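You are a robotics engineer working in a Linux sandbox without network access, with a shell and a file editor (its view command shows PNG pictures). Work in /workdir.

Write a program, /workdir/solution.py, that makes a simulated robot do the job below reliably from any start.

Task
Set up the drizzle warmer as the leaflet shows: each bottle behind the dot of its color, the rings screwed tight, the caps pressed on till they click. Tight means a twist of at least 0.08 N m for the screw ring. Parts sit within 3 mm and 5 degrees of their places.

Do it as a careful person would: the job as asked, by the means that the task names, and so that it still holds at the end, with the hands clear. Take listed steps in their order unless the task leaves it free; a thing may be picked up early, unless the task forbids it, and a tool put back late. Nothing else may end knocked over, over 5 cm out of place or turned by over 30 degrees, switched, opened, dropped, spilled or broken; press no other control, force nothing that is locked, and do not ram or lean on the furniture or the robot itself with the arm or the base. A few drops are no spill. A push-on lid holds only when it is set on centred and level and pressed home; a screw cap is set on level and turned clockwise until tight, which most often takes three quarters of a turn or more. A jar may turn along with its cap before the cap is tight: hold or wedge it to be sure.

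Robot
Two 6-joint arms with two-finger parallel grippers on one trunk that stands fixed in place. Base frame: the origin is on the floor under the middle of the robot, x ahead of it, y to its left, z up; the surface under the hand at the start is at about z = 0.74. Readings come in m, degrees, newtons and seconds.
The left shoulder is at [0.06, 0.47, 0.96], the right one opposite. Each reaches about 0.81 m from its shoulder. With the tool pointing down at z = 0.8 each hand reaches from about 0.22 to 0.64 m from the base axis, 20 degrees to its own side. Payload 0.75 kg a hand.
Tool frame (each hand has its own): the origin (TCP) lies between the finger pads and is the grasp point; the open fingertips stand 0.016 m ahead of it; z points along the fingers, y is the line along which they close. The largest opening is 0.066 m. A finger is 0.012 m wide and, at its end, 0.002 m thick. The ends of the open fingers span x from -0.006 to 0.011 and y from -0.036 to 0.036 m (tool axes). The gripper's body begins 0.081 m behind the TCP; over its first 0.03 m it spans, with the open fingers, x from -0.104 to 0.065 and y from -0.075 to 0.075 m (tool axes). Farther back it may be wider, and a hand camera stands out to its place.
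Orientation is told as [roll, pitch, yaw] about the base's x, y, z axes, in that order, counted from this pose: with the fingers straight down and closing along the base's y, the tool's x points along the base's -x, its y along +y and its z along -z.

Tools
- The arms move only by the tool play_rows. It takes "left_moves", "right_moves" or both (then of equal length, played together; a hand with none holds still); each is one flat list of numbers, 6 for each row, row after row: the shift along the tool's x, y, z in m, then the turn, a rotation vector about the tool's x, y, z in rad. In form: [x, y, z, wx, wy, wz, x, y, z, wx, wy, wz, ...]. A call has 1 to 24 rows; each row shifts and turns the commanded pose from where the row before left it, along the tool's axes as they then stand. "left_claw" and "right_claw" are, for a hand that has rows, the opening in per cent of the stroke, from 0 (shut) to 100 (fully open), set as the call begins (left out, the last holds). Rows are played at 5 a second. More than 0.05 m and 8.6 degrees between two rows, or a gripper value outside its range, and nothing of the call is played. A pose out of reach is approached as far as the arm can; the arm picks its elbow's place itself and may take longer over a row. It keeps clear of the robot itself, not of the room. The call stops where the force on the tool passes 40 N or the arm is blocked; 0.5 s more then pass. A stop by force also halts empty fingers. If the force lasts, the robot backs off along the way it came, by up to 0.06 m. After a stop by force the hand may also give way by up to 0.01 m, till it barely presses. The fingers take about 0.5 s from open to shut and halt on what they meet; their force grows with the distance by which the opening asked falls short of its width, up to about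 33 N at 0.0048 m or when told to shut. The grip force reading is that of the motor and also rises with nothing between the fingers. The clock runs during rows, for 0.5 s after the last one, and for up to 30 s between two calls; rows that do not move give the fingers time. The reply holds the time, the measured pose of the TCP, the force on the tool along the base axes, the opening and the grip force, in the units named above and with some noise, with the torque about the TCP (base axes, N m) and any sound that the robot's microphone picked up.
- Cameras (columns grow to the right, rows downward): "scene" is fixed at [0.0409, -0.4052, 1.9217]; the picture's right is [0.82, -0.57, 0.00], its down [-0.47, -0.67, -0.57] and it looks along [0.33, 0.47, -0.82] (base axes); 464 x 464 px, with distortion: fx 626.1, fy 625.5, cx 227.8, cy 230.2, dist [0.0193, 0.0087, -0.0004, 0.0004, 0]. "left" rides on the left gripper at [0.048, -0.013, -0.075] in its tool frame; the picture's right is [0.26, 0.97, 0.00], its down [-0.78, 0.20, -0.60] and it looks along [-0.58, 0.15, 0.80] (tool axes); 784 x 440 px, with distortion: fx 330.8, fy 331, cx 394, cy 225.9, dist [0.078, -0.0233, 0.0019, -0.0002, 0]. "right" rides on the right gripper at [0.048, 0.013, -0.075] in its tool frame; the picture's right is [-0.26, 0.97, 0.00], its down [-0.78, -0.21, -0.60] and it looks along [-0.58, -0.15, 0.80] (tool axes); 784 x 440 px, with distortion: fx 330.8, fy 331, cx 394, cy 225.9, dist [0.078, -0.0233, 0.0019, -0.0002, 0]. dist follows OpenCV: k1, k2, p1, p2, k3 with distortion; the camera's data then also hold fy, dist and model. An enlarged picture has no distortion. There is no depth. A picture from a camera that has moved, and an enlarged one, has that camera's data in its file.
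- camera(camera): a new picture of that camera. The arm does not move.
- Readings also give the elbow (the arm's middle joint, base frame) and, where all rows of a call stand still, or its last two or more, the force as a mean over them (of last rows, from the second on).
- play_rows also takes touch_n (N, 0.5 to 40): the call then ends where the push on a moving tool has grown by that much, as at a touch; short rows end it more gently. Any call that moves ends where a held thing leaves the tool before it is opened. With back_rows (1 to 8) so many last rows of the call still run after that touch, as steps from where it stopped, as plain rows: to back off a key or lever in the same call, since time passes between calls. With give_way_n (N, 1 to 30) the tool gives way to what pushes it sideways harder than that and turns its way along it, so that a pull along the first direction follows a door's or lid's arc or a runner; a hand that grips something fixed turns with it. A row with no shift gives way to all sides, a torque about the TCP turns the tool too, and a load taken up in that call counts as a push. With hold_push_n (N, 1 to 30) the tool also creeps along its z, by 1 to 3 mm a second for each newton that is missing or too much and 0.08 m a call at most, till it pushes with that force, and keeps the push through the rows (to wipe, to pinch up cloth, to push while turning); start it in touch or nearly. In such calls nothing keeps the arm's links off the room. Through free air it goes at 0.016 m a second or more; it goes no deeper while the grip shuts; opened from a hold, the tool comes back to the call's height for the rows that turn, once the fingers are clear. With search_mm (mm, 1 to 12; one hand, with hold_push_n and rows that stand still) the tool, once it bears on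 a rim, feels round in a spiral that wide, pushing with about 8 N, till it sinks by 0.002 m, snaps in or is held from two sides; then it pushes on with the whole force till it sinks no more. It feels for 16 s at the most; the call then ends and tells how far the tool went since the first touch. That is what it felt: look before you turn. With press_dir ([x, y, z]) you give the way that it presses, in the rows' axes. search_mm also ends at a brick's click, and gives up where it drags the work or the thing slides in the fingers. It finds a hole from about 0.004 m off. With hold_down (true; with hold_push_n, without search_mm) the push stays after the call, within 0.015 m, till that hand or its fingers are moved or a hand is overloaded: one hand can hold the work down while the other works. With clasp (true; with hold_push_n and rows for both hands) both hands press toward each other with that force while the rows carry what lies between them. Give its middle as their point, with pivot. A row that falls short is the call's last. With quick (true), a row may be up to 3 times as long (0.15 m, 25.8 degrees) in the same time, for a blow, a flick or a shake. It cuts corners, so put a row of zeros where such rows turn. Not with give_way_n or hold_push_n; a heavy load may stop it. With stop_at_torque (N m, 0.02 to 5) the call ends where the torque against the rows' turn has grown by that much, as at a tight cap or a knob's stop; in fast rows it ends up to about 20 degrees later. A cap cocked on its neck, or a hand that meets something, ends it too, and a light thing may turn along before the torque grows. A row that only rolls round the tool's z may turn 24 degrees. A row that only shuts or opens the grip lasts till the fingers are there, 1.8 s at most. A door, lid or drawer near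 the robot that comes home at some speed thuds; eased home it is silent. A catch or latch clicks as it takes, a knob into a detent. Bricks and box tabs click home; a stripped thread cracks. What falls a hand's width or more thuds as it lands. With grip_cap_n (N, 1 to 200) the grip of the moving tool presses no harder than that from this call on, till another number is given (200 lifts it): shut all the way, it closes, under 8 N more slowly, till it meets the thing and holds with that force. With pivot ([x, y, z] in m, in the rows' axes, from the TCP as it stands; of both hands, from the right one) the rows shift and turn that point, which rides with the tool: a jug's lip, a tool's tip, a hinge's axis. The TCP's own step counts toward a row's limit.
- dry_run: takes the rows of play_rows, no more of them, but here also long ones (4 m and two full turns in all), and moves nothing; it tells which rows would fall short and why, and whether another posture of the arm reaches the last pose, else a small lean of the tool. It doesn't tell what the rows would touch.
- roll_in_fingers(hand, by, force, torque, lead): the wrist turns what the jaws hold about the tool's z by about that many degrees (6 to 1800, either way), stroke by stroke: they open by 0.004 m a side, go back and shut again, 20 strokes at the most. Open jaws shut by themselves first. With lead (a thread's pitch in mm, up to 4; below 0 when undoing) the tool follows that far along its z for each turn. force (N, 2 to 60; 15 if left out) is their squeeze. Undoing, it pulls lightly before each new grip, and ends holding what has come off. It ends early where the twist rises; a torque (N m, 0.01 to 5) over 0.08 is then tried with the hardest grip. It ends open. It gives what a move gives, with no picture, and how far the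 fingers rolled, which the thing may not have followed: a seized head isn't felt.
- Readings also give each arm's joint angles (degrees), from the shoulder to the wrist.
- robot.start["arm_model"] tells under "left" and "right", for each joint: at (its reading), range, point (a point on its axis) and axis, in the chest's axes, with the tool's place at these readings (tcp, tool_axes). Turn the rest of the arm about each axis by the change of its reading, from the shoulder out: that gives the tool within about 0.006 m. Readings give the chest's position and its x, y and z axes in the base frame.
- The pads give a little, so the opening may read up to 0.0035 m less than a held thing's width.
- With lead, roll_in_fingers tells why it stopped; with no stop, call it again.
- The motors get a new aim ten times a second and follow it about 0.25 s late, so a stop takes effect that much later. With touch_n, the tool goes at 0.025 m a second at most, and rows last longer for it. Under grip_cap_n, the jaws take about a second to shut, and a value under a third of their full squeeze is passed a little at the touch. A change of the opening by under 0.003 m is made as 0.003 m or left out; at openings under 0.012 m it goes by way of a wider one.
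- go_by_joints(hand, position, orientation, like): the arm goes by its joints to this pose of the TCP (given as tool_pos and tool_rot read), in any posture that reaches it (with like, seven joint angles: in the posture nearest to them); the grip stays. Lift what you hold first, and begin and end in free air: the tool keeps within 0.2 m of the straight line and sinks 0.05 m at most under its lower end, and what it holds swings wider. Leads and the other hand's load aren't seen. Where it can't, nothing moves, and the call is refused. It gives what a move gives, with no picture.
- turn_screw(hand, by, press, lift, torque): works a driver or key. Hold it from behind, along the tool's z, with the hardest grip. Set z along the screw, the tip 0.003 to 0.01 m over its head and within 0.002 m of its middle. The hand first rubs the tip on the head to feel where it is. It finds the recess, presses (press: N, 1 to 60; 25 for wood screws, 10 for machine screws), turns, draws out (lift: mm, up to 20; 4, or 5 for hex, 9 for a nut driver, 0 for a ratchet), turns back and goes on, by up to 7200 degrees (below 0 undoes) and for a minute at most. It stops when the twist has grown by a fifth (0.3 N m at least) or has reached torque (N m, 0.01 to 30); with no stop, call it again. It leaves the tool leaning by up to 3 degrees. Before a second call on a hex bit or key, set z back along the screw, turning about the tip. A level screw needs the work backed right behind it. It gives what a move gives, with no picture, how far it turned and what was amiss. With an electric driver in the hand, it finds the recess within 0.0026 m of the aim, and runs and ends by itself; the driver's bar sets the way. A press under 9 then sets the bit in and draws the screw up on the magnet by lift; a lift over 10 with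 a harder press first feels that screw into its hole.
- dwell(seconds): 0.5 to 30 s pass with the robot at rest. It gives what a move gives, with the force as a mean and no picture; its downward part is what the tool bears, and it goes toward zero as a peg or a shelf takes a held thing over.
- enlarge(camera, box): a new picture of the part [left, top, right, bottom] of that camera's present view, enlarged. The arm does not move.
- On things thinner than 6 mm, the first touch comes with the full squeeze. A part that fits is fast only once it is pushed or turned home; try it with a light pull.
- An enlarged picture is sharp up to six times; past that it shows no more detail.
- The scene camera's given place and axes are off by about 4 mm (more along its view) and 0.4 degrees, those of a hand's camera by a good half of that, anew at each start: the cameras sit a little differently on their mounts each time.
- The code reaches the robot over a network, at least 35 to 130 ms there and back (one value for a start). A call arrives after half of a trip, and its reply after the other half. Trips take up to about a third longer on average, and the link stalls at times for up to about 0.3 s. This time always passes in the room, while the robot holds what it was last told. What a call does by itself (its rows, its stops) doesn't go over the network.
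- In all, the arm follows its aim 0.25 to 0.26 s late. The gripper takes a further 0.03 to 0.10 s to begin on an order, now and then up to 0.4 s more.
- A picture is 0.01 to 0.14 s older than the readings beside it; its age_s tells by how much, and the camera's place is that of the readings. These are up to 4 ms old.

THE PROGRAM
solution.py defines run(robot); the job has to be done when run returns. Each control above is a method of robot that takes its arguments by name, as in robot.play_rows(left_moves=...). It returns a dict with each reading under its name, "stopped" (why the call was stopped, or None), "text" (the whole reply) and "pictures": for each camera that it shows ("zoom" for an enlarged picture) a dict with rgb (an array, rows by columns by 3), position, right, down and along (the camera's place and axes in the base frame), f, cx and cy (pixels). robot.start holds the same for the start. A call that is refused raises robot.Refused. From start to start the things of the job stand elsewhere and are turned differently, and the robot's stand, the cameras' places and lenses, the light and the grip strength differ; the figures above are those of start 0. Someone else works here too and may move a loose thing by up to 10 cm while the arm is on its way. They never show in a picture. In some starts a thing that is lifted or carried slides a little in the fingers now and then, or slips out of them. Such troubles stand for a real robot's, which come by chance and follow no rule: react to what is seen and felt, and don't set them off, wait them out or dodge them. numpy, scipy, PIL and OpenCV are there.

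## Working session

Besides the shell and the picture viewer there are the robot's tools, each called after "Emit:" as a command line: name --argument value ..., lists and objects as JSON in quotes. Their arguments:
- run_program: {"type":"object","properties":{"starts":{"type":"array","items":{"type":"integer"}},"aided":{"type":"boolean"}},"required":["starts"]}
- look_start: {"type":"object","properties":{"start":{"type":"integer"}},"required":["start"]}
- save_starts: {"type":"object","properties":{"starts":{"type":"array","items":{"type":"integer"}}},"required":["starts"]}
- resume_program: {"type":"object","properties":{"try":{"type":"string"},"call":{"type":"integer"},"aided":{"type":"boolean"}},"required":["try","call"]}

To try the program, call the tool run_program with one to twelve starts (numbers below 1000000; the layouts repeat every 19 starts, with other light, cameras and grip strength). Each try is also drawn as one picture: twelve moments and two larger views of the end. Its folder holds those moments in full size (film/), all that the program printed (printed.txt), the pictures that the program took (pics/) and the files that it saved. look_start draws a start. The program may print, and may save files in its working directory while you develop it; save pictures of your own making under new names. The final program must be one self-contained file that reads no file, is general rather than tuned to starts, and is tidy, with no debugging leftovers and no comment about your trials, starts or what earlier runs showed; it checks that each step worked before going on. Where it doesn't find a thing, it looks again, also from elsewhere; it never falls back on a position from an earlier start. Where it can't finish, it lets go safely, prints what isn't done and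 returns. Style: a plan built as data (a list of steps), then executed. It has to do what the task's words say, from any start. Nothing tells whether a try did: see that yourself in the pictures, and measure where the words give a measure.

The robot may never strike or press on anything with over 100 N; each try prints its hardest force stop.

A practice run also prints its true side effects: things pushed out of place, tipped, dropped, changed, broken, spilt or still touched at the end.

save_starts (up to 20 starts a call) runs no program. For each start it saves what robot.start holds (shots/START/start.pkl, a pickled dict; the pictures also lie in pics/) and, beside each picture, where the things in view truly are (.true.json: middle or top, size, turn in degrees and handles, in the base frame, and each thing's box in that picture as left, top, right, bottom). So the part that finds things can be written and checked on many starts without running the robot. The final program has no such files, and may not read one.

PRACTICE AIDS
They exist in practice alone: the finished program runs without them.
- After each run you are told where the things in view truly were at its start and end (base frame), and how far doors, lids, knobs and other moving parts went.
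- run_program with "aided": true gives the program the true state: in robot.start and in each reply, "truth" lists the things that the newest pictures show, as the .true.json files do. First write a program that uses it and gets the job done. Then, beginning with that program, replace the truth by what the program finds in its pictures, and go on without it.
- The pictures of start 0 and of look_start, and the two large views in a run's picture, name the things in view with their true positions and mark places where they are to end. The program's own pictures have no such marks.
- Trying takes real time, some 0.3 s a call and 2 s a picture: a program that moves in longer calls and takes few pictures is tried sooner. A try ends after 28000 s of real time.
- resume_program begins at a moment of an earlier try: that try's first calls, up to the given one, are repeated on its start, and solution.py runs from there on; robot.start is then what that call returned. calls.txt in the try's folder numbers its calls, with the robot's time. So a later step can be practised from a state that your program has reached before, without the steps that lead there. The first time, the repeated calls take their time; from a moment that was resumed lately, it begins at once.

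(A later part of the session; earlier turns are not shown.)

```bash
cd /workdir && cat src/65_handling.py src/90_run.py
```

```text
# ---------------------------------------------------------------------------------------------
# Taking parts up and setting them down
# ---------------------------------------------------------------------------------------------

MOST_HOPS = 6


class Load:
    """A part between an arm's fingers; `hold` is its pose in the tool's frame.

    `refuge` tells where it can be set down: the pose to let go of it in, and the one it then takes.
    """

    def __init__(self, thing, hold, opening, refuge):
        self.thing, self.hold, self.opening, self.refuge = thing, hold, opening, refuge

    @property
    def points(self):
        surface = self.thing.kind.shape.surface
        return apply(self.hold, surface[::len(surface) // 150 + 1])

    def tool_for(self, pose):
        return pose @ inverse(self.hold)

    def follow(self, arm):
        self.thing.pose = arm.here @ self.hold
        if arm.opening < 0.4 * self.opening - 1.2 * MM or "left the tool" in (arm.reply["stopped"] or ""):
            arm.load, self.thing.lost = None, True
            raise Setback(f"the {self.thing.kind.name} slipped out of the fingers")


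def clearing_height(thing, tool, way=Z):
    """How far the tool has to draw back for its fingertips to be well clear of a thing."""
    return max(((thing.points - apply(tool, FINGERTIP)) @ way).max() + 10 * MM, 18 * MM)


def take(world, move):
    """Goes to a part, looks whether it is still there, and picks it up."""
    arm, thing, hold, kind = move.arm, move.thing, move.hold, move.thing.kind
    out = way_out(kind, thing.pose)
    rise = clearing_height(thing, thing.pose @ hold.tool, out)
    arm.grip(hold.grip.opening)
    world.travel(arm, shifted(thing.pose @ hold.tool, out * (rise + 18 * MM)))
    views = [arm.look(thing.points, 8 * MM)]
    fit = Fit(kind.shape, thing.pose, views, on_table(thing, 2.5), solids_round(thing, world.others(thing)))
    if fit.support < SEEN * kind.sure:
        thing.lost = True
        raise Setback(f"the {kind.name} is not where it was")
    thing.pose = fit.pose
    if righted(thing, views) is not fit.pose:
        thing.lost = True
        raise Setback(f"the {kind.name} seems to lie the other way round")
    grasp = thing.pose @ hold.tool
    top = shifted(grasp, out * rise)
    arm.shunned.append(grasp)
    arm.settle(shifted(top, -out * 6 * MM), shifted(top, out * 8 * MM), FINGERTIP, 1.2 * MM)
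    arm.settle(grasp, top, FINGERTIP, 1.8 * MM, afresh=False)
    if arm.miss(grasp, FINGERTIP)[2] < -1.5 * MM:
        arm.lower(grasp, FINGERTIP)
    arrived = norm(arm.miss(grasp, FINGERTIP)) < 3.5 * MM
    if arrived:
        arm.grip(0, rows=4)
    if not -4.5 * MM < arm.opening - hold.grip.width < 2 * MM + SLACK * hold.grip.pinch:
        thing.lost = True
        raise Setback(f"the fingers did not {'close on' if arrived else 'get down beside'} the {kind.name}")
    arm.shunned.pop()
    offset = arm.miss(grasp, FINGERTIP) @ arm.here[:3, :3] * [1, 0, 1]
    taken = grasp @ inverse(move.final.tool)
    arm.load = Load(thing, shifted(inverse(move.final.tool), offset), min(arm.opening, hold.grip.width),
                    (taken, taken) if move.station is None else (move.target, move.station))
    arm.lift(20 * MM)


def check_hold(arm, view=None):
    """Finds out how the part sits between the fingers; it may have slid."""
    load, shape = arm.load, arm.load.thing.kind.shape
    pose, view = load.thing.pose, view or arm.look(load.thing.points, 6 * MM)
    lever = pose[:3, 3] - apply(arm.here, FINGERTIP - 4 * MM * Z)
    spin = min(0.1 / shape.radius, 3)
    fits = []
    for slide in (1, 4):
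        fits.append(Fit(shape, pose, [view], freedoms((slide, 0.3, slide), (0.3 * spin, slide * spin, 0.3 * spin),
                                                     arm.here[:3, :3], lever)))
        if fits[0].support > load.thing.kind.sure:
            break
    fit = fits[-1] if fits[-1].support > fits[0].support + 0.05 else fits[0]
    if fit.support < SEEN * load.thing.kind.sure:
        raise Setback(f"the {load.thing.kind.name} cannot be made out between the fingers")
    load.hold, load.thing.pose = inverse(arm.here) @ fit.pose, fit.pose


def let_go(arm):
    thing, opening = arm.load.thing, arm.load.opening
    arm.rest()
    arm.load = None
    arm.grip(opening_for(opening + 2 * MM), rows=2)
    arm.lift(clearing_height(thing, arm.here) + 18 * MM)


def set_down(world, arm):
    """Puts the held part on the table."""
    load, (target, station) = arm.load, arm.load.refuge
    world.travel(arm, shifted(load.tool_for(target), Z * 25 * MM))
    try:
        check_hold(arm)
    except Setback:
        target = shifted(target, Z * 2 * MM)
    else:
        target = shifted(target, Z * (TABLE - apply(target, load.thing.kind.shape.surface)[:, 2].min()))
    goal = load.tool_for(target)
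    top = shifted(goal, Z * 16 * MM)
    arm.settle(shifted(goal, Z * 4 * MM), top, FINGERTIP, 1.5 * MM)
    arm.drop(shifted(goal, -Z * MM), top)
    let_go(arm)
    load.thing.pose = station


def bring(world, things, seat, rise, bearers=()):
    """Gets one of some like parts into a hand that can put it on a seat; returns that arm."""
    for _ in range(MOST_HOPS):
        for thing in things:
            if thing.lost:
                world.find_again(thing)
        move = world.best_move(things, seat, rise, bearers)
        if not np.isfinite(move.cost):
            raise Setback(f"no way is open to bring a {move.thing.kind.name} to its place")
        take(world, move)
        if move.station is None:
            return move.arm
        set_down(world, move.arm)
        things = [move.thing]
    raise Setback(f"the {things[0].kind.name} does not come to lie as it should")


def leave_here(arm):
    """Lowers the held part onto whatever is under it."""
    thing = arm.load.thing
    arm.slide(Z * (TABLE - thing.points[:, 2].min()), touch_n=15)
    let_go(arm)
    thing.lost = True


def free_hands(world, anywhere=False):
    """After a setback: sets down whatever is held and draws both hands back."""
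    for arm in world.arms:
        if not arm.load and not arm.parked:
            arm.rest()
            arm.grip(opening_for(arm.opening), rows=2)
            arm.lift(40 * MM)
    for arm in world.arms:
        if arm.load and anywhere:
            leave_here(arm)
        elif arm.load:
            arm.lift(50 * MM)
            set_down(world, arm)
# ---------------------------------------------------------------------------------------------
# The plan, in the leaflet's order
# ---------------------------------------------------------------------------------------------

Step = collections.namedtuple("Step", "title action arguments", defaults=[()])
SLOTS = range(len(SLOT_X))
PLAN = [
    Step("look over the table", Job.survey),
    Step("parts behind the warmer to the front", Job.clear_parts, ("cover",)),
    Step("liner into the well", Job.put_liner),
    Step("warmer within reach", Job.draw_warmer_near),
    Step("cover onto the liner", Job.put_cover),
    Step("parts behind the bottles to the front", Job.clear_parts, ("bottle", "ring", "cap")),
    *[Step(f"bottle behind dot {slot + 1}", Job.put_bottle, (slot,)) for slot in SLOTS],
    *[Step(f"nozzle onto bottle {slot + 1}", Job.put_nozzle, (slot,)) for slot in SLOTS],
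    *[Step(f"ring screwed tight on bottle {slot + 1}", Job.put_ring, (slot,)) for slot in SLOTS],
    *[Step(f"cap pressed onto bottle {slot + 1}", Job.put_cap, (slot,)) for slot in SLOTS],
    Step("thermometer into its hole", Job.put_thermometer),
]
ATTEMPTS = 6


def attempt(job, step):
    """Tries a step once; after any mishap the hands are freed for whatever comes next."""
    try:
        step.action(job, *step.arguments)
        return True
    except Exception as mishap:
        print(f"{step.title}: {mishap}")
    for anywhere in (False, False, True, True):
        try:
            free_hands(job.world, anywhere)
            break
        except Exception as mishap:
            print(f"freeing the hands: {mishap}")
    return False


def work_off(job, plan):
    """Like steps may wait for each other, but the next sort waits for them all. Returns what is undone."""
    undone = list(plan)
    for _, steps in itertools.groupby(plan, key=lambda step: step.action):
        steps = list(steps)
        for step in steps * ATTEMPTS:
            if step in undone and attempt(job, step):
                undone.remove(step)
        if any(step in undone for step in steps):
            break
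    return undone


def run(robot):
    job = Job(robot)
    undone = work_off(job, PLAN)
    for arm in job.world.arms:
        job.world.park(arm)
    print("Not done: " + "; ".join(step.title for step in undone) if undone else "The warmer is set up.")
```

```bash
cd /workdir && cat src/70_job.py | head -300
```

```text
# ---------------------------------------------------------------------------------------------
# The steps of the job
# ---------------------------------------------------------------------------------------------

# Heights of the parts' feet: on the warmer, above the table; on a bottle, above the bottle's foot.
WARMER_TOP, LINER_SEAT, COVER_SEAT, BOTTLE_SEAT, PROBE_SEAT = np.array([50, 16, 53.5, 20, 16]) * MM
NOZZLE_SEAT, RING_START, RING_SEAT, CAP_SEAT = np.array([102, 98.8, 93, 126.7]) * MM
SEATS = {"cover": [(0, COVER_SEAT)], "bottle": [(x, BOTTLE_SEAT) for x in SLOT_X],
         "cap": [(x, BOTTLE_SEAT + CAP_SEAT) for x in SLOT_X], "ring": [(x, BOTTLE_SEAT + RING_SEAT) for x in SLOT_X]}
LINER_TOP, NECK_TOP, NOZZLE_TOP = LINER_SEAT + 46 * MM, BOTTLE.height, NOZZLE_SEAT + NOZZLE.height
PROBE_MOUTH = flat(PROBE_HOLE[0] * MM, PROBE_HOLE[1] * MM, WARMER_TOP)
# Beyond EASY_REACH the warmer is hooked at HOOK and shifted by PULL, both in its own frame.
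EASY_REACH, HOOK, PULL = 0.67, np.array([55, 0, 44]) * MM, flat(0, -44 * MM, 0, -9 * DEG)
NECK, SPOUT = Shape(*BOTTLE.lofts[1:]), Shape(*NOZZLE.lofts[1:])
MOUTH = Shape(Loft([(20, 8), (50, 8)], at=PROBE_HOLE), WARMER.lofts[2])
# Where to aim, in mm along and across the hand, when an insertion has missed.
FEELING_ROUND = [(0, 0), (0, 0), (1.2, 0), (-1.2, 0), (0, 1.2)]
PECKS = [[(0, 0), (2.5, 0), (-2.5, 0)], [(0, 2.2), (0, -2.2), (0, 0)], [(5, 0), (-5, 0), (2.5, 2.5)],
         [(-2.5, -2.5), (2.5, -2.5), (-2.5, 2.5)]]
# How far a boxy part is pushed into its first corner (mm, along and across), try by try.
CORNER_PUSHES = [(1.2, 2), (2.2, 2.5), (1.2, 2), (0.4, 3), (3, 2)]
BOTTLE_PUSHES = [(1.5, 1.5), (1.5, 1.5), (2.5, 2.5), (0.7, 0.7)]
RING_GRIP, SNUG, TIGHT = 17, 0.066, 0.11
SWING_STEP, SLOW_STEP, BOTTLE_PLAY = np.array([5, 3, 7]) * DEG
LOOSE_TURNING, FULL_TURNING, MOST_TURNING = np.array([850, 1150, 2000]) * DEG


def raised(pose, height):
    return pose @ frame(Z * height)


def hover(world, arm, pose):
    """Holds the part above a pose, so that the camera sees past it to what lies there."""
    tool = arm.load.tool_for(pose)
    step = -tool[:3, :3] @ [18 * MM, 0, 30 * MM]
    world.travel(arm, shifted(tool, np.r_[step[:2], max(step[2], 28 * MM)]))


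def tip_in(arm, rim, half, tilts, way, push, deep, end):
    """Brings a boxy part into (way 1) or over (way -1) a rim: one corner first, then the rest.

    `rim` is the part's pose with its foot level with the rim; the other arguments are in mm and degrees.
    """
    load, sides = arm.load, np.sign((arm.shoulder - rim[:3, 3]) @ rim[:3, :2])
    corner = np.r_[sides * half, 0] * MM
    pitch, roll = rim[:3, 1] * sides[0] * tilts[0] * DEG, -rim[:3, 0] * sides[1] * tilts[1] * DEG

    def tool(spin, toward_corner, height):
        step = np.r_[sides * way * toward_corner, height] * MM
        return load.tool_for(shifted(swung(rim, apply(rim, corner), spin), rim[:3, :3] @ step))

    top = tool(pitch + roll, -3, 16)
    arm.settle(tool(pitch + roll, -3, 3), top, apply(load.hold, corner), MM)
    arm.drop(tool(pitch + roll, -3, -deep), top)
    arm.through([tool(spin, np.array(push), -deep) for spin in (pitch + roll, roll, np.zeros(3))])
    arm.through([tool(np.zeros(3), 0, -end)], 4 * MM)


def set_on(arm, pose, deep, aim):
    """Lowers a round part onto a pose, off it by `aim`, and `deep` beyond it."""
    forward = -unit(arm.here[:3, 0] * [1, 1, 0])
    goal = shifted(arm.load.tool_for(pose), np.dot(aim, [forward, np.cross(Z, forward)]) * MM)
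    top = shifted(goal, Z * 14 * MM)
    arm.settle(shifted(goal, Z * 3 * MM), top, arm.load.hold[:3, 3])
    arm.drop(shifted(goal, -Z * deep), top)


def press_home(arm, goal):
    """Presses straight down, harder and harder; returns whether a click was heard."""
    for _ in range(13):
        miss = difference(goal, arm.here)
        free = arm.play([nudged(arm.aim, np.r_[0.7 * miss[:2], -3 * MM, 0.5 * miss[3:]])])
        clicked = any("heard" in line and ("snap" in line or "click" in line) for line in arm.reply["text"].splitlines())
        if clicked or not free:
            break
    return clicked


def sunk(turned):
    """How far a ring has gone down its thread after being turned that far."""
    return np.minimum(turned / FULL_TURNING, 1) * (RING_START - RING_SEAT)


def short_of(arm, seat):
    """How far the held part is above its seat."""
    return arm.load.thing.pose[2, 3] - seat[2, 3]


def seated(arm, seat, slack=2.5 * MM):
    """Whether the held part has come down to its seat without giving way between the fingers."""
    if short_of(arm, seat) < slack:
        with contextlib.suppress(Setback):
            check_hold(arm)
    thing = arm.load.thing
    return short_of(arm, seat) < slack and lean_of(thing.pose) < min(3 * MM / thing.kind.shape.radius, 6 * DEG)


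def check_seat(thing, fit):
    """Counts a part as loose again unless the fit shows it upright on its seat."""
    thing.lost = fit.support < SEEN * thing.kind.sure
    if thing.lost or abs(fit.pose[2, 3] - thing.pose[2, 3]) > 2.5 * MM or lean_of(fit.pose) > 5 * DEG:
        thing.pose, thing.placed = fit.pose, False
        raise Setback(f"the {thing.kind.name} does not sit as it should")


class Job:
    def __init__(self, robot):
        self.world = World(robot)
        self.stacks = [{} for _ in SLOT_X]
        self.turned = [0.0 for _ in SLOT_X]
        self.drawn = False

    def one(self, name):
        thing = self.world.all(name)[0]
        if thing.lost:
            self.world.find_again(thing)
        return thing

    def loose(self, name):
        return [thing for thing in self.world.all(name) if not thing.placed]

    def solids(self, but=()):
        """What may hide some of the warmer and its contents."""
        held = [arm.load.thing for arm in self.world.arms if arm.load]
        return [thing.solid for thing in self.world.things
                if (thing.placed and thing.kind.name != "liner" or thing in held) and thing not in but]

    def finish(self, arm, seat, slot=None):
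        """Lets go of a part that has reached its seat."""
        thing = arm.load.thing
        let_go(arm)
        thing.pose, thing.placed = seat, True
        if slot is not None:
            self.stacks[slot][thing.kind.name] = thing
        return thing

    # -- looking

    def survey(self):
        world = self.world
        views = world.photograph()
        world.take_stock(views)
        for kind in KINDS.values():
            world.things += [Thing(kind, flat(0.4, 0.2, TABLE), 0) for _ in range(kind.count - len(world.all(kind.name)))]
        world.things = [thing for thing in world.things if len(thing.kind.holds) or thing.kind.name == "warmer"
                        or thing.support > thing.kind.sure]
        for thing in sorted(world.things, key=lambda thing: -thing.support):
            if thing.support < thing.kind.sure or thing.kind.name == "cap" and lean_of(thing.pose) > 45 * DEG:
                world.find_again(thing)
        world.match_colours(views)

    def sight_warmer(self, views):
        warmer = self.one("warmer")
        fit = Fit(WARMER, warmer.pose, views, on_table(warmer, 1.5), self.solids())
        if fit.support < SEEN * warmer.kind.sure:
            warmer.lost = True
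            raise Setback("the warmer is not where it was")
        self.world.relocate(warmer, fit.pose)
        return fit.pose

    def sight_cover(self, views):
        cover = self.one("cover")
        fit = Fit(COVER, cover.pose, views, freedoms((1.5, 1.5, 0.3), (0, 0, 0.5)), self.solids([cover]))
        if fit.support < SEEN * cover.kind.sure:
            self.one("warmer").lost = True
            raise Setback("the cover is not where it was")
        cover.pose = fit.pose

    def sight_top(self, slot, view):
        """Finds the top of a bottle, or of the nozzle on it, and returns the bottle's pose."""
        stack = self.stacks[slot]
        own = stack.get("nozzle", stack["bottle"])
        shape = SPOUT if "ring" in stack else NOZZLE if "nozzle" in stack else NECK
        fit = Fit(shape, own.pose, [view], freedoms((1.5, 1.5, 0.2)), self.solids([own, stack["bottle"]]))
        if fit.support < SEEN * own.kind.sure:
            self.one("warmer").lost = True
            raise Setback(f"the top of bottle {slot + 1} is not where it was")
        step = (fit.pose - own.pose)[:3, 3] * [1, 1, 0]
        for thing in stack.values():
            thing.pose = shifted(thing.pose, step)
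        return stack["bottle"].pose

    def aim_at_top(self, arm, slot, level):
        """Looks at the held part and the bottle's top in one picture; returns the bottle's pose."""
        over = raised(self.stacks[slot]["bottle"].pose, level)
        hover(self.world, arm, over)
        view = arm.look(np.vstack([arm.load.thing.points, over[:3, 3] - Z * 15 * MM]), 16 * MM)
        check_hold(arm, view)
        return self.sight_top(slot, view)

    def look_over(self, slot):
        """Looks at a bottle from three sides; returns the fit of every part of its stack, and its yaw."""
        world, stack = self.world, self.stacks[slot]
        bottle, solids = stack["bottle"], self.solids(stack.values()) + [self.one("warmer").solid]
        views = world.examine(apply(bottle.pose, Z * (RING_SEAT + 8 * MM)), 0.04, 3, world.arms[:1])
        fits = {}
        for name, thing in stack.items():
            freedom = freedoms((1.5, 1.5, 1), (0.5, 0.5, 4)) if thing is bottle else freedoms((1.5, 1.5, 3), (2, 2, 0))
            others = solids + [other.solid for other in stack.values() if other is not thing]
            fits[name] = Fit(thing.kind.shape, thing.pose, views, freedom, others)
            if thing is bottle:
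                singles = [Fit(BOTTLE, fits[name].pose, [view], freedoms((0.6, 0.6, 0.6), (0, 0, 3)), others) for view in views]
        yaws = [wrap(yaw_of(fit.pose) - yaw_of(self.one("cover").pose), np.pi / 2) for fit in (fits["bottle"], *singles)]
        return fits, float(np.median(yaws))

    # -- liner, cover and bottles

    def aim_at_warmer(self, arm, level):
        """Looks at the held part and the warmer from beside it, then brings the part over it."""
        self.world.stand_off(arm, raised(self.one("warmer").pose, level), 0.07, np.array([-0.11, 0, 0.08]))
        view = arm.look()
        check_hold(arm, view)
        warmer = self.sight_warmer([view])
        self.world.travel(arm, shifted(arm.load.tool_for(raised(warmer, level)), Z * 0.035))
        return warmer

    def put_liner(self):
        world = self.world
        arm = bring(world, world.all("liner"), raised(self.one("warmer").pose, LINER_SEAT + 12 * MM), 0.04)
        for push in CORNER_PUSHES:
            warmer = self.aim_at_warmer(arm, WARMER_TOP)
            rim, seat = raised(warmer, WARMER_TOP), raised(warmer, LINER_SEAT)
            tip_in(arm, rim, (115, 25), (2.5, 10), 1, push, 5, 12)
            tips = apply(arm.load.tool_for(seat), [FINGERTIP + side * Y * STROKE / 2 for side in (1, -1)])
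            early = max(TABLE + WARMER_TOP + 2 * MM - tips[:, 2].min(), 0)
            if short_of(arm, rim) < -4 * MM:
                arm.lower(arm.load.tool_for(raised(seat, early or -2 * MM)), arm.load.hold[:3, 3], 6 * MM, 8 * MM)
            if seated(arm, seat, early + 2.5 * MM):
                self.finish(arm, seat)
                return
            arm.lift(0.05)
        raise Setback("the liner does not go into the well")

    def draw_warmer_near(self):
        """If the warmer's far end is hard to reach, two fingers in the liner pull it a little nearer."""
        world, arm, warmer = self.world, self.world.arms[0], self.one("warmer")
        if self.drawn or norm(((warmer.pose @ PROBE_MOUTH)[:3, 3] - arm.shoulder)[:2]) < EASY_REACH:
            return
        terrain = world.terrain([warmer, *world.all("liner")])
        hooks = np.array([hand_pose(HOOK, 90 * DEG, tilt * DEG) @ frame(-FINGERTIP) for tilt in range(0, 45, 3)])
        costs = pose_costs(arm, warmer.pose @ hooks, STROKE, terrain, Z * 0.04)
        if not np.isfinite(costs.min()) or terrain.gaps(apply(warmer.pose @ PULL, WARMER.surface)).min() < 3 * MM:
            return
        hook = hooks[costs.argmin()]
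        arm.grip(STROKE)
        world.travel(arm, shifted(warmer.pose @ hook, Z * 0.09))
        start = self.sight_warmer([arm.look()])
        arm.settle(shifted(start @ hook, Z * 0.025), shifted(start @ hook, Z * 0.04), FINGERTIP, 1.5 * MM)
        arm.drop(start @ hook, shifted(start @ hook, Z * 0.03))
        self.drawn = warmer.lost = True
        arm.through([start @ PULL @ hook], 3 * MM)
        for _ in range(3):
            arm.slide(np.clip(arm.miss(start @ PULL @ hook, FINGERTIP), -5 * MM, 5 * MM))
        arm.rest()
        arm.lift(0.05)
        world.relocate(warmer, arm.here @ inverse(hook))
        world.find_again(warmer)

    def put_cover(self):
        world = self.world
        arm = bring(world, world.all("cover"), raised(self.one("warmer").pose, COVER_SEAT), 0.03, world.all("liner"))
        for push in CORNER_PUSHES:
            warmer = self.aim_at_warmer(arm, LINER_TOP)
            seat = raised(warmer, COVER_SEAT)
            tip_in(arm, raised(warmer, LINER_TOP), (116, 26), (2, 9), -1, push, 5, 7)
            arm.lower(arm.load.tool_for(raised(seat, -4 * MM)), arm.load.hold[:3, 3], 6 * MM, 8 * MM)
            if seated(arm, seat, 2 * MM):
                self.finish(arm, seat)
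                return
            arm.lift(0.03)
        raise Setback("the cover does not go onto the liner")

    def bottle_seat(self, slot):
        return self.one("cover").pose @ flat(SLOT_X[slot] * MM, 0, BOTTLE_SEAT - COVER_SEAT)

    def clear_parts(self, *coming):
        """Brings forward the small parts that could not be reached once the `coming` ones are in place."""
        world, warmer = self.world, self.one("warmer").pose
        later = [Thing(KINDS[name], warmer @ flat(x * MM, 0, level)) for name in coming for x, level in SEATS[name]]
        for name in ("nozzle", "ring", "cap", "thermometer"):
            for thing in self.loose(name):
                if thing.lost:
                    world.find_again(thing)
                move = world.clearing_move(thing, later)
                if move and np.isfinite(move.cost):
                    take(world, move)
                    set_down(world, move.arm)

    def put_bottle(self, slot):
        world = self.world
        self.one("warmer")
        bottles = [bottle for bottle in world.all("bottle") if bottle.slot == slot]
        arm = bring(world, bottles, self.bottle_seat(slot), 0.06)
        depth = COVER_SEAT + COVER.height - BOTTLE_SEAT
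        for push in BOTTLE_PUSHES:
            world.stand_off(arm, raised(self.bottle_seat(slot), depth), 0.055, Z * 0.03)
            check_hold(arm)
            self.sight_cover([arm.look()])
            seat = self.bottle_seat(slot)
            world.travel(arm, arm.load.tool_for(raised(seat, depth + 0.028)))
```

```bash
cd /workdir && cat src/70_job.py | tail -n +301
```

```text
            tip_in(arm, raised(seat, depth), (18, 18), (7, 7), 1, push, 4, 12)
            arm.lower(arm.load.tool_for(raised(seat, -2 * MM)), arm.load.hold[:3, 3], 6 * MM, 10 * MM)
            if short_of(arm, seat) < 2.5 * MM:
                self.finish(arm, seat, slot)
                return
            arm.lift(0.03)
        raise Setback(f"bottle {slot + 1} does not go into its hole")

    # -- nozzles, rings and caps

    def bring_to_bottle(self, name, slot, level):
        """Takes up a loose part for a bottle; one that sits badly on that bottle comes first."""
        self.one("warmer")
        stack = self.stacks[slot]
        parts = [stack.pop(name)] if name in stack else self.loose(name)
        return bring(self.world, parts, raised(stack["bottle"].pose, level), 0.045, list(stack.values()))

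    def put_nozzle(self, slot):
        arm = self.bring_to_bottle("nozzle", slot, NOZZLE_SEAT)
        for aim in FEELING_ROUND:
            bottle = self.aim_at_top(arm, slot, NECK_TOP)
            seat = raised(bottle, NOZZLE_SEAT)
            set_on(arm, raised(bottle, NECK_TOP), 7 * MM, aim)
            if short_of(arm, seat) < 4 * MM:
                arm.slide(-Z * 4 * MM)
            if seated(arm, seat):
                check_seat(self.finish(arm, seat, slot), self.look_over(slot)[0]["nozzle"])
                return
            arm.lift(0.02)
        raise Setback(f"no nozzle goes onto bottle {slot + 1}")

    def put_ring(self, slot):
        stack, back = self.stacks[slot], BOTTLE_PLAY
        if "ring" not in stack:
            self.lay_ring(slot)
        for _ in range(3):
            self.screw_ring(slot, back)
            fits, yaw = self.look_over(slot)
            if fits["ring"].pose[2, 3] > stack["ring"].pose[2, 3] + 2.2 * MM:
                raise Setback(f"the ring of bottle {slot + 1} has stuck on its way down")
            if abs(yaw) < 3.5 * DEG:
                return
            back = np.clip(back - 0.8 * yaw, 0.4 * BOTTLE_PLAY, 1.6 * BOTTLE_PLAY)
        print(f"Bottle {slot + 1} may not stand quite square in its hole.")

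    def lay_ring(self, slot):
        arm = self.bring_to_bottle("ring", slot, RING_START)
        for aim in FEELING_ROUND:
            bottle = self.aim_at_top(arm, slot, NOZZLE_TOP)
            seat = raised(bottle, RING_START)
            set_on(arm, raised(bottle, NOZZLE_TOP), 28 * MM, aim)
            arm.lower(arm.load.tool_for(raised(seat, -2 * MM)), arm.load.hold[:3, 3], 4 * MM, 3 * MM)
            if short_of(arm, seat) < 2.5 * MM:
                self.finish(arm, seat, slot)
                return
            arm.lift(0.045)
        raise Setback(f"no ring goes onto bottle {slot + 1}")

    def swing(self, slot):
        """Tool poses round a bottle's ring, in clockwise order, at the least pitch that leaves room to turn."""
        arm, stack = self.world.arms[0], self.stacks[slot]
        centre = apply(stack["bottle"].pose, Z * (RING_START + RING.height / 2))
        terrain = self.world.terrain(list(stack.values()))
        yaws = heading(centre - arm.shoulder) - np.arange(-30, 31) * SWING_STEP
        options = []
        for pitch in np.arange(0, 46, PITCH_STEP) * DEG:
            poses = np.array([hand_pose(centre, yaw, pitch) for yaw in yaws])
            poses = poses @ frame(-(FINGERTIP - 4 * MM * Z) if pitch else -(FINGERTIP - 5 * MM * Z) * Z)
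            runs, _ = ndimage.label(pose_costs(arm, poses, opening_for(2 * RING.radius), terrain, Z * 0.02) < 6 + 3 * pitch)
            if runs.any():
                longest = poses[runs == np.bincount(runs[runs > 0]).argmax()]
                options.append((min(len(longest), 24) - pitch / DEG / 3, longest))
        if not options:
            raise Setback(f"the hand cannot turn round bottle {slot + 1}")
        return max(options, key=lambda option: option[0])[1]

    def reach_ring(self, slot):
        """Brings the open fingers down round a ring; returns the swing that begins there."""
        arm, stack = self.world.arms[0], self.stacks[slot]
        arm.grip(opening_for(2 * RING.radius))
        self.one("warmer")
        poses = self.swing(slot)
        self.world.travel(arm, shifted(poses[0], Z * 0.07))
        before = stack["bottle"].pose
        step = (self.sight_top(slot, arm.look(stack["nozzle"].points, 14 * MM)) - before)[:3, 3]
        first = shifted(poses[0], step - Z * sunk(self.turned[slot]))
        arm.settle(first, shifted(first, Z * 0.02), FINGERTIP, 0.8 * MM)
        arm.rest()
        return [shifted(pose, step) for pose in poses]

    def turn_through(self, poses, step=ROW_SPIN, **options):
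        """Turns the hand round a ring; returns False if the turn was cut short."""
        arm = self.world.arms[0]
        if poses[0][2, 2] < -0.999:
            arm.spin(sum(wrap(yaw_of(a) - yaw_of(b)) for a, b in zip([arm.here, *poses], poses)), step, **options)
        else:
            arm.follow([arm.readings_for(pose) for pose in poses], **options)
        return not arm.reply["stopped"]

    def turn_by(self, slot, angle, **options):
        """Turns the hand slowly about a bottle's axis."""
        arm, axis = self.world.arms[0], self.stacks[slot]["bottle"].middle
        shares = np.linspace(0, 1, int(abs(angle) / SLOW_STEP) + 2)[1:]
        return self.turn_through([swung(arm.here, axis, Z * angle * share) for share in shares], SLOW_STEP, **options)

    def hold_ring(self, slot):
        arm = self.world.arms[0]
        arm.grip(0, RING_GRIP * np.clip(1 + (self.turned[slot] - FULL_TURNING) / (2 * np.pi), 1, 2), rows=6)
        if abs(arm.opening - 2 * RING.radius) > 4 * MM:
            raise Setback(f"the fingers did not close on the ring of bottle {slot + 1}")

    def release_ring(self):
        self.world.arms[0].grip(opening_for(2 * RING.radius), rows=2)

    def stroke(self, slot, poses, idle, proving):
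        """Turns the held ring through some poses; returns False as soon as it resists."""
        arm = self.world.arms[0]
        for first in range(0, len(poses), 14):
            late = self.turned[slot] + first * SWING_STEP > LOOSE_TURNING
            free = self.turn_through(poses[first:first + 14], SLOW_STEP if late or proving else 15 * DEG,
                                     stop_at_torque=SNUG if late and not proving else TIGHT)
            if not free or arm.twist > idle + TIGHT:
                arm.rest()
                return False
        return True

    def screw_ring(self, slot, back):
        """Turns a ring until it resists two strokes running; the bottle, dragged along, is then turned back."""
        arm, stack = self.world.arms[0], self.stacks[slot]
        poses = self.reach_ring(slot)
        self.turn_by(slot, -SWING_STEP)
        idle, resisted, most = arm.twist, False, self.turned[slot] + MOST_TURNING
        while self.turned[slot] < most:
            depths = sunk(self.turned[slot] + np.arange(len(poses)) * SWING_STEP)
            path = [shifted(pose, -Z * depth) for pose, depth in zip(poses, depths)]
            for tolerance in (0.8 * MM, 1.5 * MM):
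                if norm(arm.miss(path[1], FINGERTIP)) > tolerance:
                    arm.slide(0.7 * arm.miss(path[1], FINGERTIP))
            self.hold_ring(slot)
            if not resisted:
                arm.slide(-Z * (depths[-1] - depths[0]), [1])
            free = self.stroke(slot, path[2:10] if resisted else path[2:], idle, resisted)
            reached = int(np.argmin([abs(wrap(yaw_of(pose) - yaw_of(arm.here))) for pose in poses]))
            self.release_ring()
            if resisted and not free:
                self.hold_ring(slot)
                self.turn_by(slot, back)
                self.release_ring()
                arm.lift(0.065)
                stack["ring"].pose = raised(stack["bottle"].pose, RING_SEAT)
                return
            self.turn_through([shifted(pose, -Z * depths[reached]) for pose in poses[max(reached, 2):0:-1]])
            self.turned[slot] += max((reached - 1) * SWING_STEP, 20 * DEG)
            resisted = not free
        raise Setback(f"the ring of bottle {slot + 1} does not come tight")

    def put_cap(self, slot):
        """The click tells that a cap is on. Without one it is pushed from above, and its height is measured."""
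        stack = self.stacks[slot]
        if "cap" not in stack and self.lay_cap(slot):
            return
        cap = stack["cap"]
        for pushed in (False, True):
            fit = self.look_over(slot)[0]["cap"]
            if fit.support < SEEN * cap.kind.sure:
                del stack["cap"]
                check_seat(cap, fit)
            if pushed and fit.pose[2, 3] < cap.pose[2, 3] + 1.2 * MM or self.push_cap(slot, fit.pose):
                return
        raise Setback(f"the cap of bottle {slot + 1} does not click")

    def lay_cap(self, slot):
        """Sets a cap on a nozzle and presses it down; returns whether it has clicked."""
        arm = self.bring_to_bottle("cap", slot, CAP_SEAT)
        for aim in FEELING_ROUND:
            bottle = self.aim_at_top(arm, slot, NOZZLE_TOP)
            seat = raised(bottle, CAP_SEAT)
            set_on(arm, raised(bottle, NOZZLE_TOP), 5 * MM, aim)
            if short_of(arm, raised(bottle, NOZZLE_TOP)) < -2 * MM:
                clicked = press_home(arm, arm.load.tool_for(seat))
                self.finish(arm, seat, slot)
                return clicked
            arm.lift(0.02)
        raise Setback(f"no cap goes onto bottle {slot + 1}")

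    def push_cap(self, slot, pose):
        """Pushes on a cap with the shut fingers; returns whether it has clicked."""
        arm, poses = self.world.arms[0], self.swing(slot)
        goal = poses[len(poses) // 2]
        goal = shifted(goal, apply(pose, Z * CAP.height) - apply(goal, FINGERTIP))
        top = shifted(goal, Z * 15 * MM)
        self.world.travel(arm, shifted(goal, Z * 30 * MM))
        arm.grip(0, rows=3)
        arm.settle(shifted(goal, Z * 5 * MM), top, FINGERTIP, MM)
        arm.drop(goal, top)
        clicked = press_home(arm, goal)
        arm.rest()
        arm.lift(30 * MM)
        return clicked

    # -- thermometer

    def aim_at_hole(self, arm):
        """Looks at the held thermometer and at its hole; returns the pose of the hole's mouth."""
        mouth = self.one("warmer").pose @ PROBE_MOUTH
        self.world.stand_off(arm, mouth, 0.045, Z * 0.02)
        check_hold(arm)
        warmer = self.sight_warmer([arm.look()])
        view = arm.look((warmer @ PROBE_MOUTH)[:3, 3], 20 * MM)
        fit = Fit(MOUTH, warmer, [view], freedoms((1, 1, 0.2)), self.solids())
        mouth = (fit.pose if fit.support > 0.6 else warmer) @ PROBE_MOUTH
        self.world.travel(arm, arm.load.tool_for(raised(mouth, 0.02)))
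        return mouth

    def put_thermometer(self):
        world, depth = self.world, WARMER_TOP - PROBE_SEAT
        arm = bring(world, world.all("thermometer"), raised(self.one("warmer").pose @ PROBE_MOUTH, -depth), 0.045)
        for aims in PECKS:
            mouth = self.aim_at_hole(arm)
            seat = raised(mouth, -depth)
            for aim in aims:
                set_on(arm, mouth, 6 * MM, aim)
                if short_of(arm, mouth) < -3.5 * MM:
                    arm.lower(arm.load.tool_for(raised(seat, -3 * MM)), arm.load.hold[:3, 3], 6 * MM, 6 * MM)
                    break
                arm.lift(0.012)
            if seated(arm, seat):
                probe = self.finish(arm, seat)
                views = world.examine(probe.middle + Z * 0.02, 0.04)
                check_seat(probe, Fit(PROBE, seat, views, freedoms((1, 1, 3), (2, 2, 0)), self.solids([probe])))
                return
            arm.lift(0.02 - short_of(arm, mouth))
        raise Setback("the thermometer does not go into its hole")
```

```bash
cd /workdir && grep -n -A60 '== 6 ' runs/048_start17/log.txt | head -120 | cut -c1-170
```

```text
28:== 6 bottle behind dot 1 call 154 t 195 cpu 44 mem 344
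29-  take bottle left [ 382.9  391.2  795.0] lean 0 pitch 0  cost 0.0 -> seat call 154
30-    f9 take bottle sup 0.70 sh 1.00 d [ 0.1 -0.2 -0.3] [ 0.0  0.0  0.4]
31-    took 22.1 off [ 0.7  0.0 -0.3]
32-    f10 check_hold bottle sup 0.74 sh 0.92 d [ 1.0  0.3 -0.2] [ 0.1 -0.5  0.5]
33-    f11 sight_cover cover sup 0.00 sh 0.00 d [ 0.0  0.0  0.0] [ 0.0  0.0  0.0]
34-bottle behind dot 1: the cover is not where it was
35-    f12 check_hold bottle sup 0.76 sh 0.92 d [-0.0 -0.0 -0.0] [-0.0 -0.0 -0.1]
36-== 7 bottle behind dot 2 call 183 t 227 cpu 44 mem 291
37-    find warmer [(0.57, 0)]
38-  inspect warmer [ 496.0  215.5  764.9] True [ 496.5  216.3  764.7] lean 0
39-  take bottle left [ 270.4  396.3  795.0] lean 0 pitch 0  cost 0.0 -> seat call 194
40-    f13 take bottle sup 0.73 sh 1.00 d [ 0.1  0.4 -0.1] [ 0.0  0.0  3.4]
41-    took 22.6 off [ 0.4  0.0 -0.2]
42-    f14 check_hold bottle sup 0.74 sh 0.93 d [-0.0 -0.2 -0.4] [-0.2 -0.0 -0.4]
43-    f15 sight_cover cover sup 0.86 sh 0.21 d [ 0.5 -1.5  0.0] [ 0.0  0.0 -0.3]
44-    tip_in [ -0.5   1.1 -13.6] [ 0.2  0.3  0.1] F [-6.2  3.1  0.5]
45-    lower miss [-1.7  1.3 -2.1] F [ 8.2 -3.1 13.3]
46-== 8 bottle behind dot 3 call 229 t 277 cpu 47 mem 289
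47-  take bottle left [ 424.9  494.2  795.0] lean 0 pitch 0  cost 0.0 -> seat call 229
48-    f16 take bottle sup 0.62 sh 1.00 d [ 0.1  0.2 -0.1] [ 0.0  0.0  0.3]
49-    took 22.1 off [-0.2  0.0 -0.9]
50-    f17 check_hold bottle sup 0.59 sh 0.92 d [ 1.0  0.6  0.0] [ 0.3 -0.7  0.2]
51-    f18 sight_cover cover sup 0.89 sh 0.40 d [ 0.2 -0.4  0.1] [ 0.0  0.0  0.5]
52-    tip_in [ -1.0   1.4 -13.6] [ 0.3  0.4 -0.0] F [-14.1   8.9  -0.7]
53-    lower miss [-4.3  1.5 -2.8] F [ 5.6 -1.3 13.6]
54-== 9 bottle behind dot 4 call 269 t 318 cpu 47 mem 269
55-  take bottle left [ 254.9  485.1  795.0] lean 0 pitch 0  cost 0.4 -> seat call 269
56-    f19 take bottle sup 0.76 sh 1.00 d [ 0.2  0.2 -0.1] [ 0.0  0.0 -0.4]
57-    took 21.8 off [ 0.2  0.0 -0.1]
58-    f20 check_hold bottle sup 0.64 sh 0.90 d [ 0.9  0.6 -1.4] [ 0.1 -0.3 -1.0]
59-    f21 sight_cover cover sup 0.88 sh 0.34 d [-0.2 -0.1  0.2] [ 0.0  0.0 -0.5]
60-    tip_in [  0.7   1.2 -14.4] [ 0.2  0.1  0.0] F [-5.9  4.2  0.3]
61-    lower miss [-3.1  1.3 -0.8] F [ 2.7 -1.3  8.8]
62:== 6 bottle behind dot 1 call 307 t 358 cpu 48 mem 257
63-  take bottle left [ 383.0  391.0  794.7] lean 0 pitch 0  cost 0.0 -> seat call 307
64-    f22 take bottle sup 0.71 sh 1.00 d [ 0.2 -0.1 -0.2] [ 0.0  0.0  0.2]
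65-    took 22.1 off [ 0.6  0.0 -0.2]
66-    f23 check_hold bottle sup 0.63 sh 0.92 d [ 1.5 -1.3  0.3] [-0.8 -0.8  0.3]
67-    f24 sight_cover cover sup 0.00 sh 0.00 d [ 0.0  0.0  0.0] [ 0.0  0.0  0.0]
68-bottle behind dot 1: the cover is not where it was
69-    f25 check_hold bottle sup 0.77 sh 0.92 d [-1.4  0.2 -0.3] [ 0.1  0.8 -0.5]
70:== 6 bottle behind dot 1 call 336 t 388 cpu 49 mem 268
71-    find warmer [(0.55, 0)]
72-  inspect warmer [ 496.5  216.3  764.7] True [ 496.3  215.7  764.8] lean 0
73-  take bottle left [ 383.2  390.9  794.5] lean 0 pitch 0  cost 0.0 -> seat call 348
74-    f26 take bottle sup 0.72 sh 1.00 d [ 0.1  0.7 -0.2] [ 0.0  0.0  0.1]
75-    took 22.1 off [-0.1  0.0 -1.0]
76-    f27 check_hold bottle sup 0.76 sh 0.92 d [ 0.6  0.2  0.1] [-0.0 -0.3  0.1]
77-    f28 sight_cover cover sup 0.00 sh 0.00 d [ 0.0  0.0  0.0] [ 0.0  0.0  0.0]
78-bottle behind dot 1: the cover is not where it was
79-    f29 check_hold bottle sup 0.77 sh 0.92 d [-0.0  0.0  0.1] [ 0.0 -0.0 -0.4]
80:== 6 bottle behind dot 1 call 377 t 435 cpu 51 mem 285
81-    find warmer [(0.58, 0)]
82-  inspect warmer [ 496.3  215.7  764.8] True [ 496.5  216.2  764.8] lean 0
83-  take bottle left [ 383.3  391.6  794.3] lean 0 pitch 0  cost 0.0 -> seat call 389
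84-    f30 take bottle sup 0.72 sh 1.00 d [ 0.2 -0.3 -0.2] [ 0.0  0.0 -0.2]
85-    took 22.1 off [-0.1  0.0 -0.4]
86-    f31 check_hold bottle sup 0.76 sh 0.92 d [ 0.6  0.4  0.3] [ 0.2 -0.3  0.3]
87-    f32 sight_cover cover sup 0.00 sh 0.00 d [ 0.0  0.0  0.0] [ 0.0  0.0  0.0]
88-bottle behind dot 1: the cover is not where it was
89-    f33 check_hold bottle sup 0.77 sh 0.92 d [-0.0  0.0  0.1] [-0.0 -0.0 -0.2]
90:== 6 bottle behind dot 1 call 418 t 482 cpu 54 mem 295
91-    find warmer [(0.59, 0)]
92-  inspect warmer [ 496.5  216.2  764.8] True [ 496.6  216.3  764.8] lean 0
93-  take bottle left [ 383.5  391.4  794.1] lean 0 pitch 0  cost 0.0 -> seat call 430
94-    f34 take bottle sup 0.71 sh 1.00 d [ 1.2 -0.3 -0.1] [ 0.0  0.0  0.2]
95-    took 22.1 off [-0.6  0.0 -0.6]
96-    f35 check_hold bottle sup 0.76 sh 0.91 d [ 0.6  0.2  0.4] [-0.1 -0.4  0.3]
97-    f36 sight_cover cover sup 0.00 sh 0.00 d [ 0.0  0.0  0.0] [ 0.0  0.0  0.0]
98-bottle behind dot 1: the cover is not where it was
99-    f37 check_hold bottle sup 0.77 sh 0.91 d [ 0.0  0.0  0.1] [-0.0 -0.0 -0.2]
100:== 6 bottle behind dot 1 call 462 t 531 cpu 56 mem 299
101-    find warmer [(0.58, 0)]
102-  inspect warmer [ 496.6  216.3  764.8] True [ 496.5  216.2  764.8] lean 0
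103-  take bottle left [ 384.7  391.1  794.0] lean 0 pitch 0  cost 0.0 -> seat call 474
104-    f38 take bottle sup 0.73 sh 1.00 d [ 0.7 -0.1 -0.0] [ 0.0  0.0 -0.1]
105-    took 22.1 off [ 0.5  0.0 -0.5]
106-    f39 check_hold bottle sup 0.62 sh 0.92 d [ 1.2 -1.5  0.7] [-1.0 -0.7  0.6]
107-    f40 sight_cover cover sup 0.00 sh 0.00 d [ 0.0  0.0  0.0] [ 0.0  0.0  0.0]
108-bottle behind dot 1: the cover is not where it was
109-    f41 check_hold bottle sup 0.77 sh 0.92 d [-1.8  0.2 -0.3] [ 0.1  1.0 -0.3]
110-Not done: bottle behind dot 1; nozzle onto bottle 1; nozzle onto bottle 2; nozzle onto bottle 3; nozzle onto bottle 4; ring screwed tight on bottle 1; ring screwed ti
111-calls 505 clock 581.7 real 813
```

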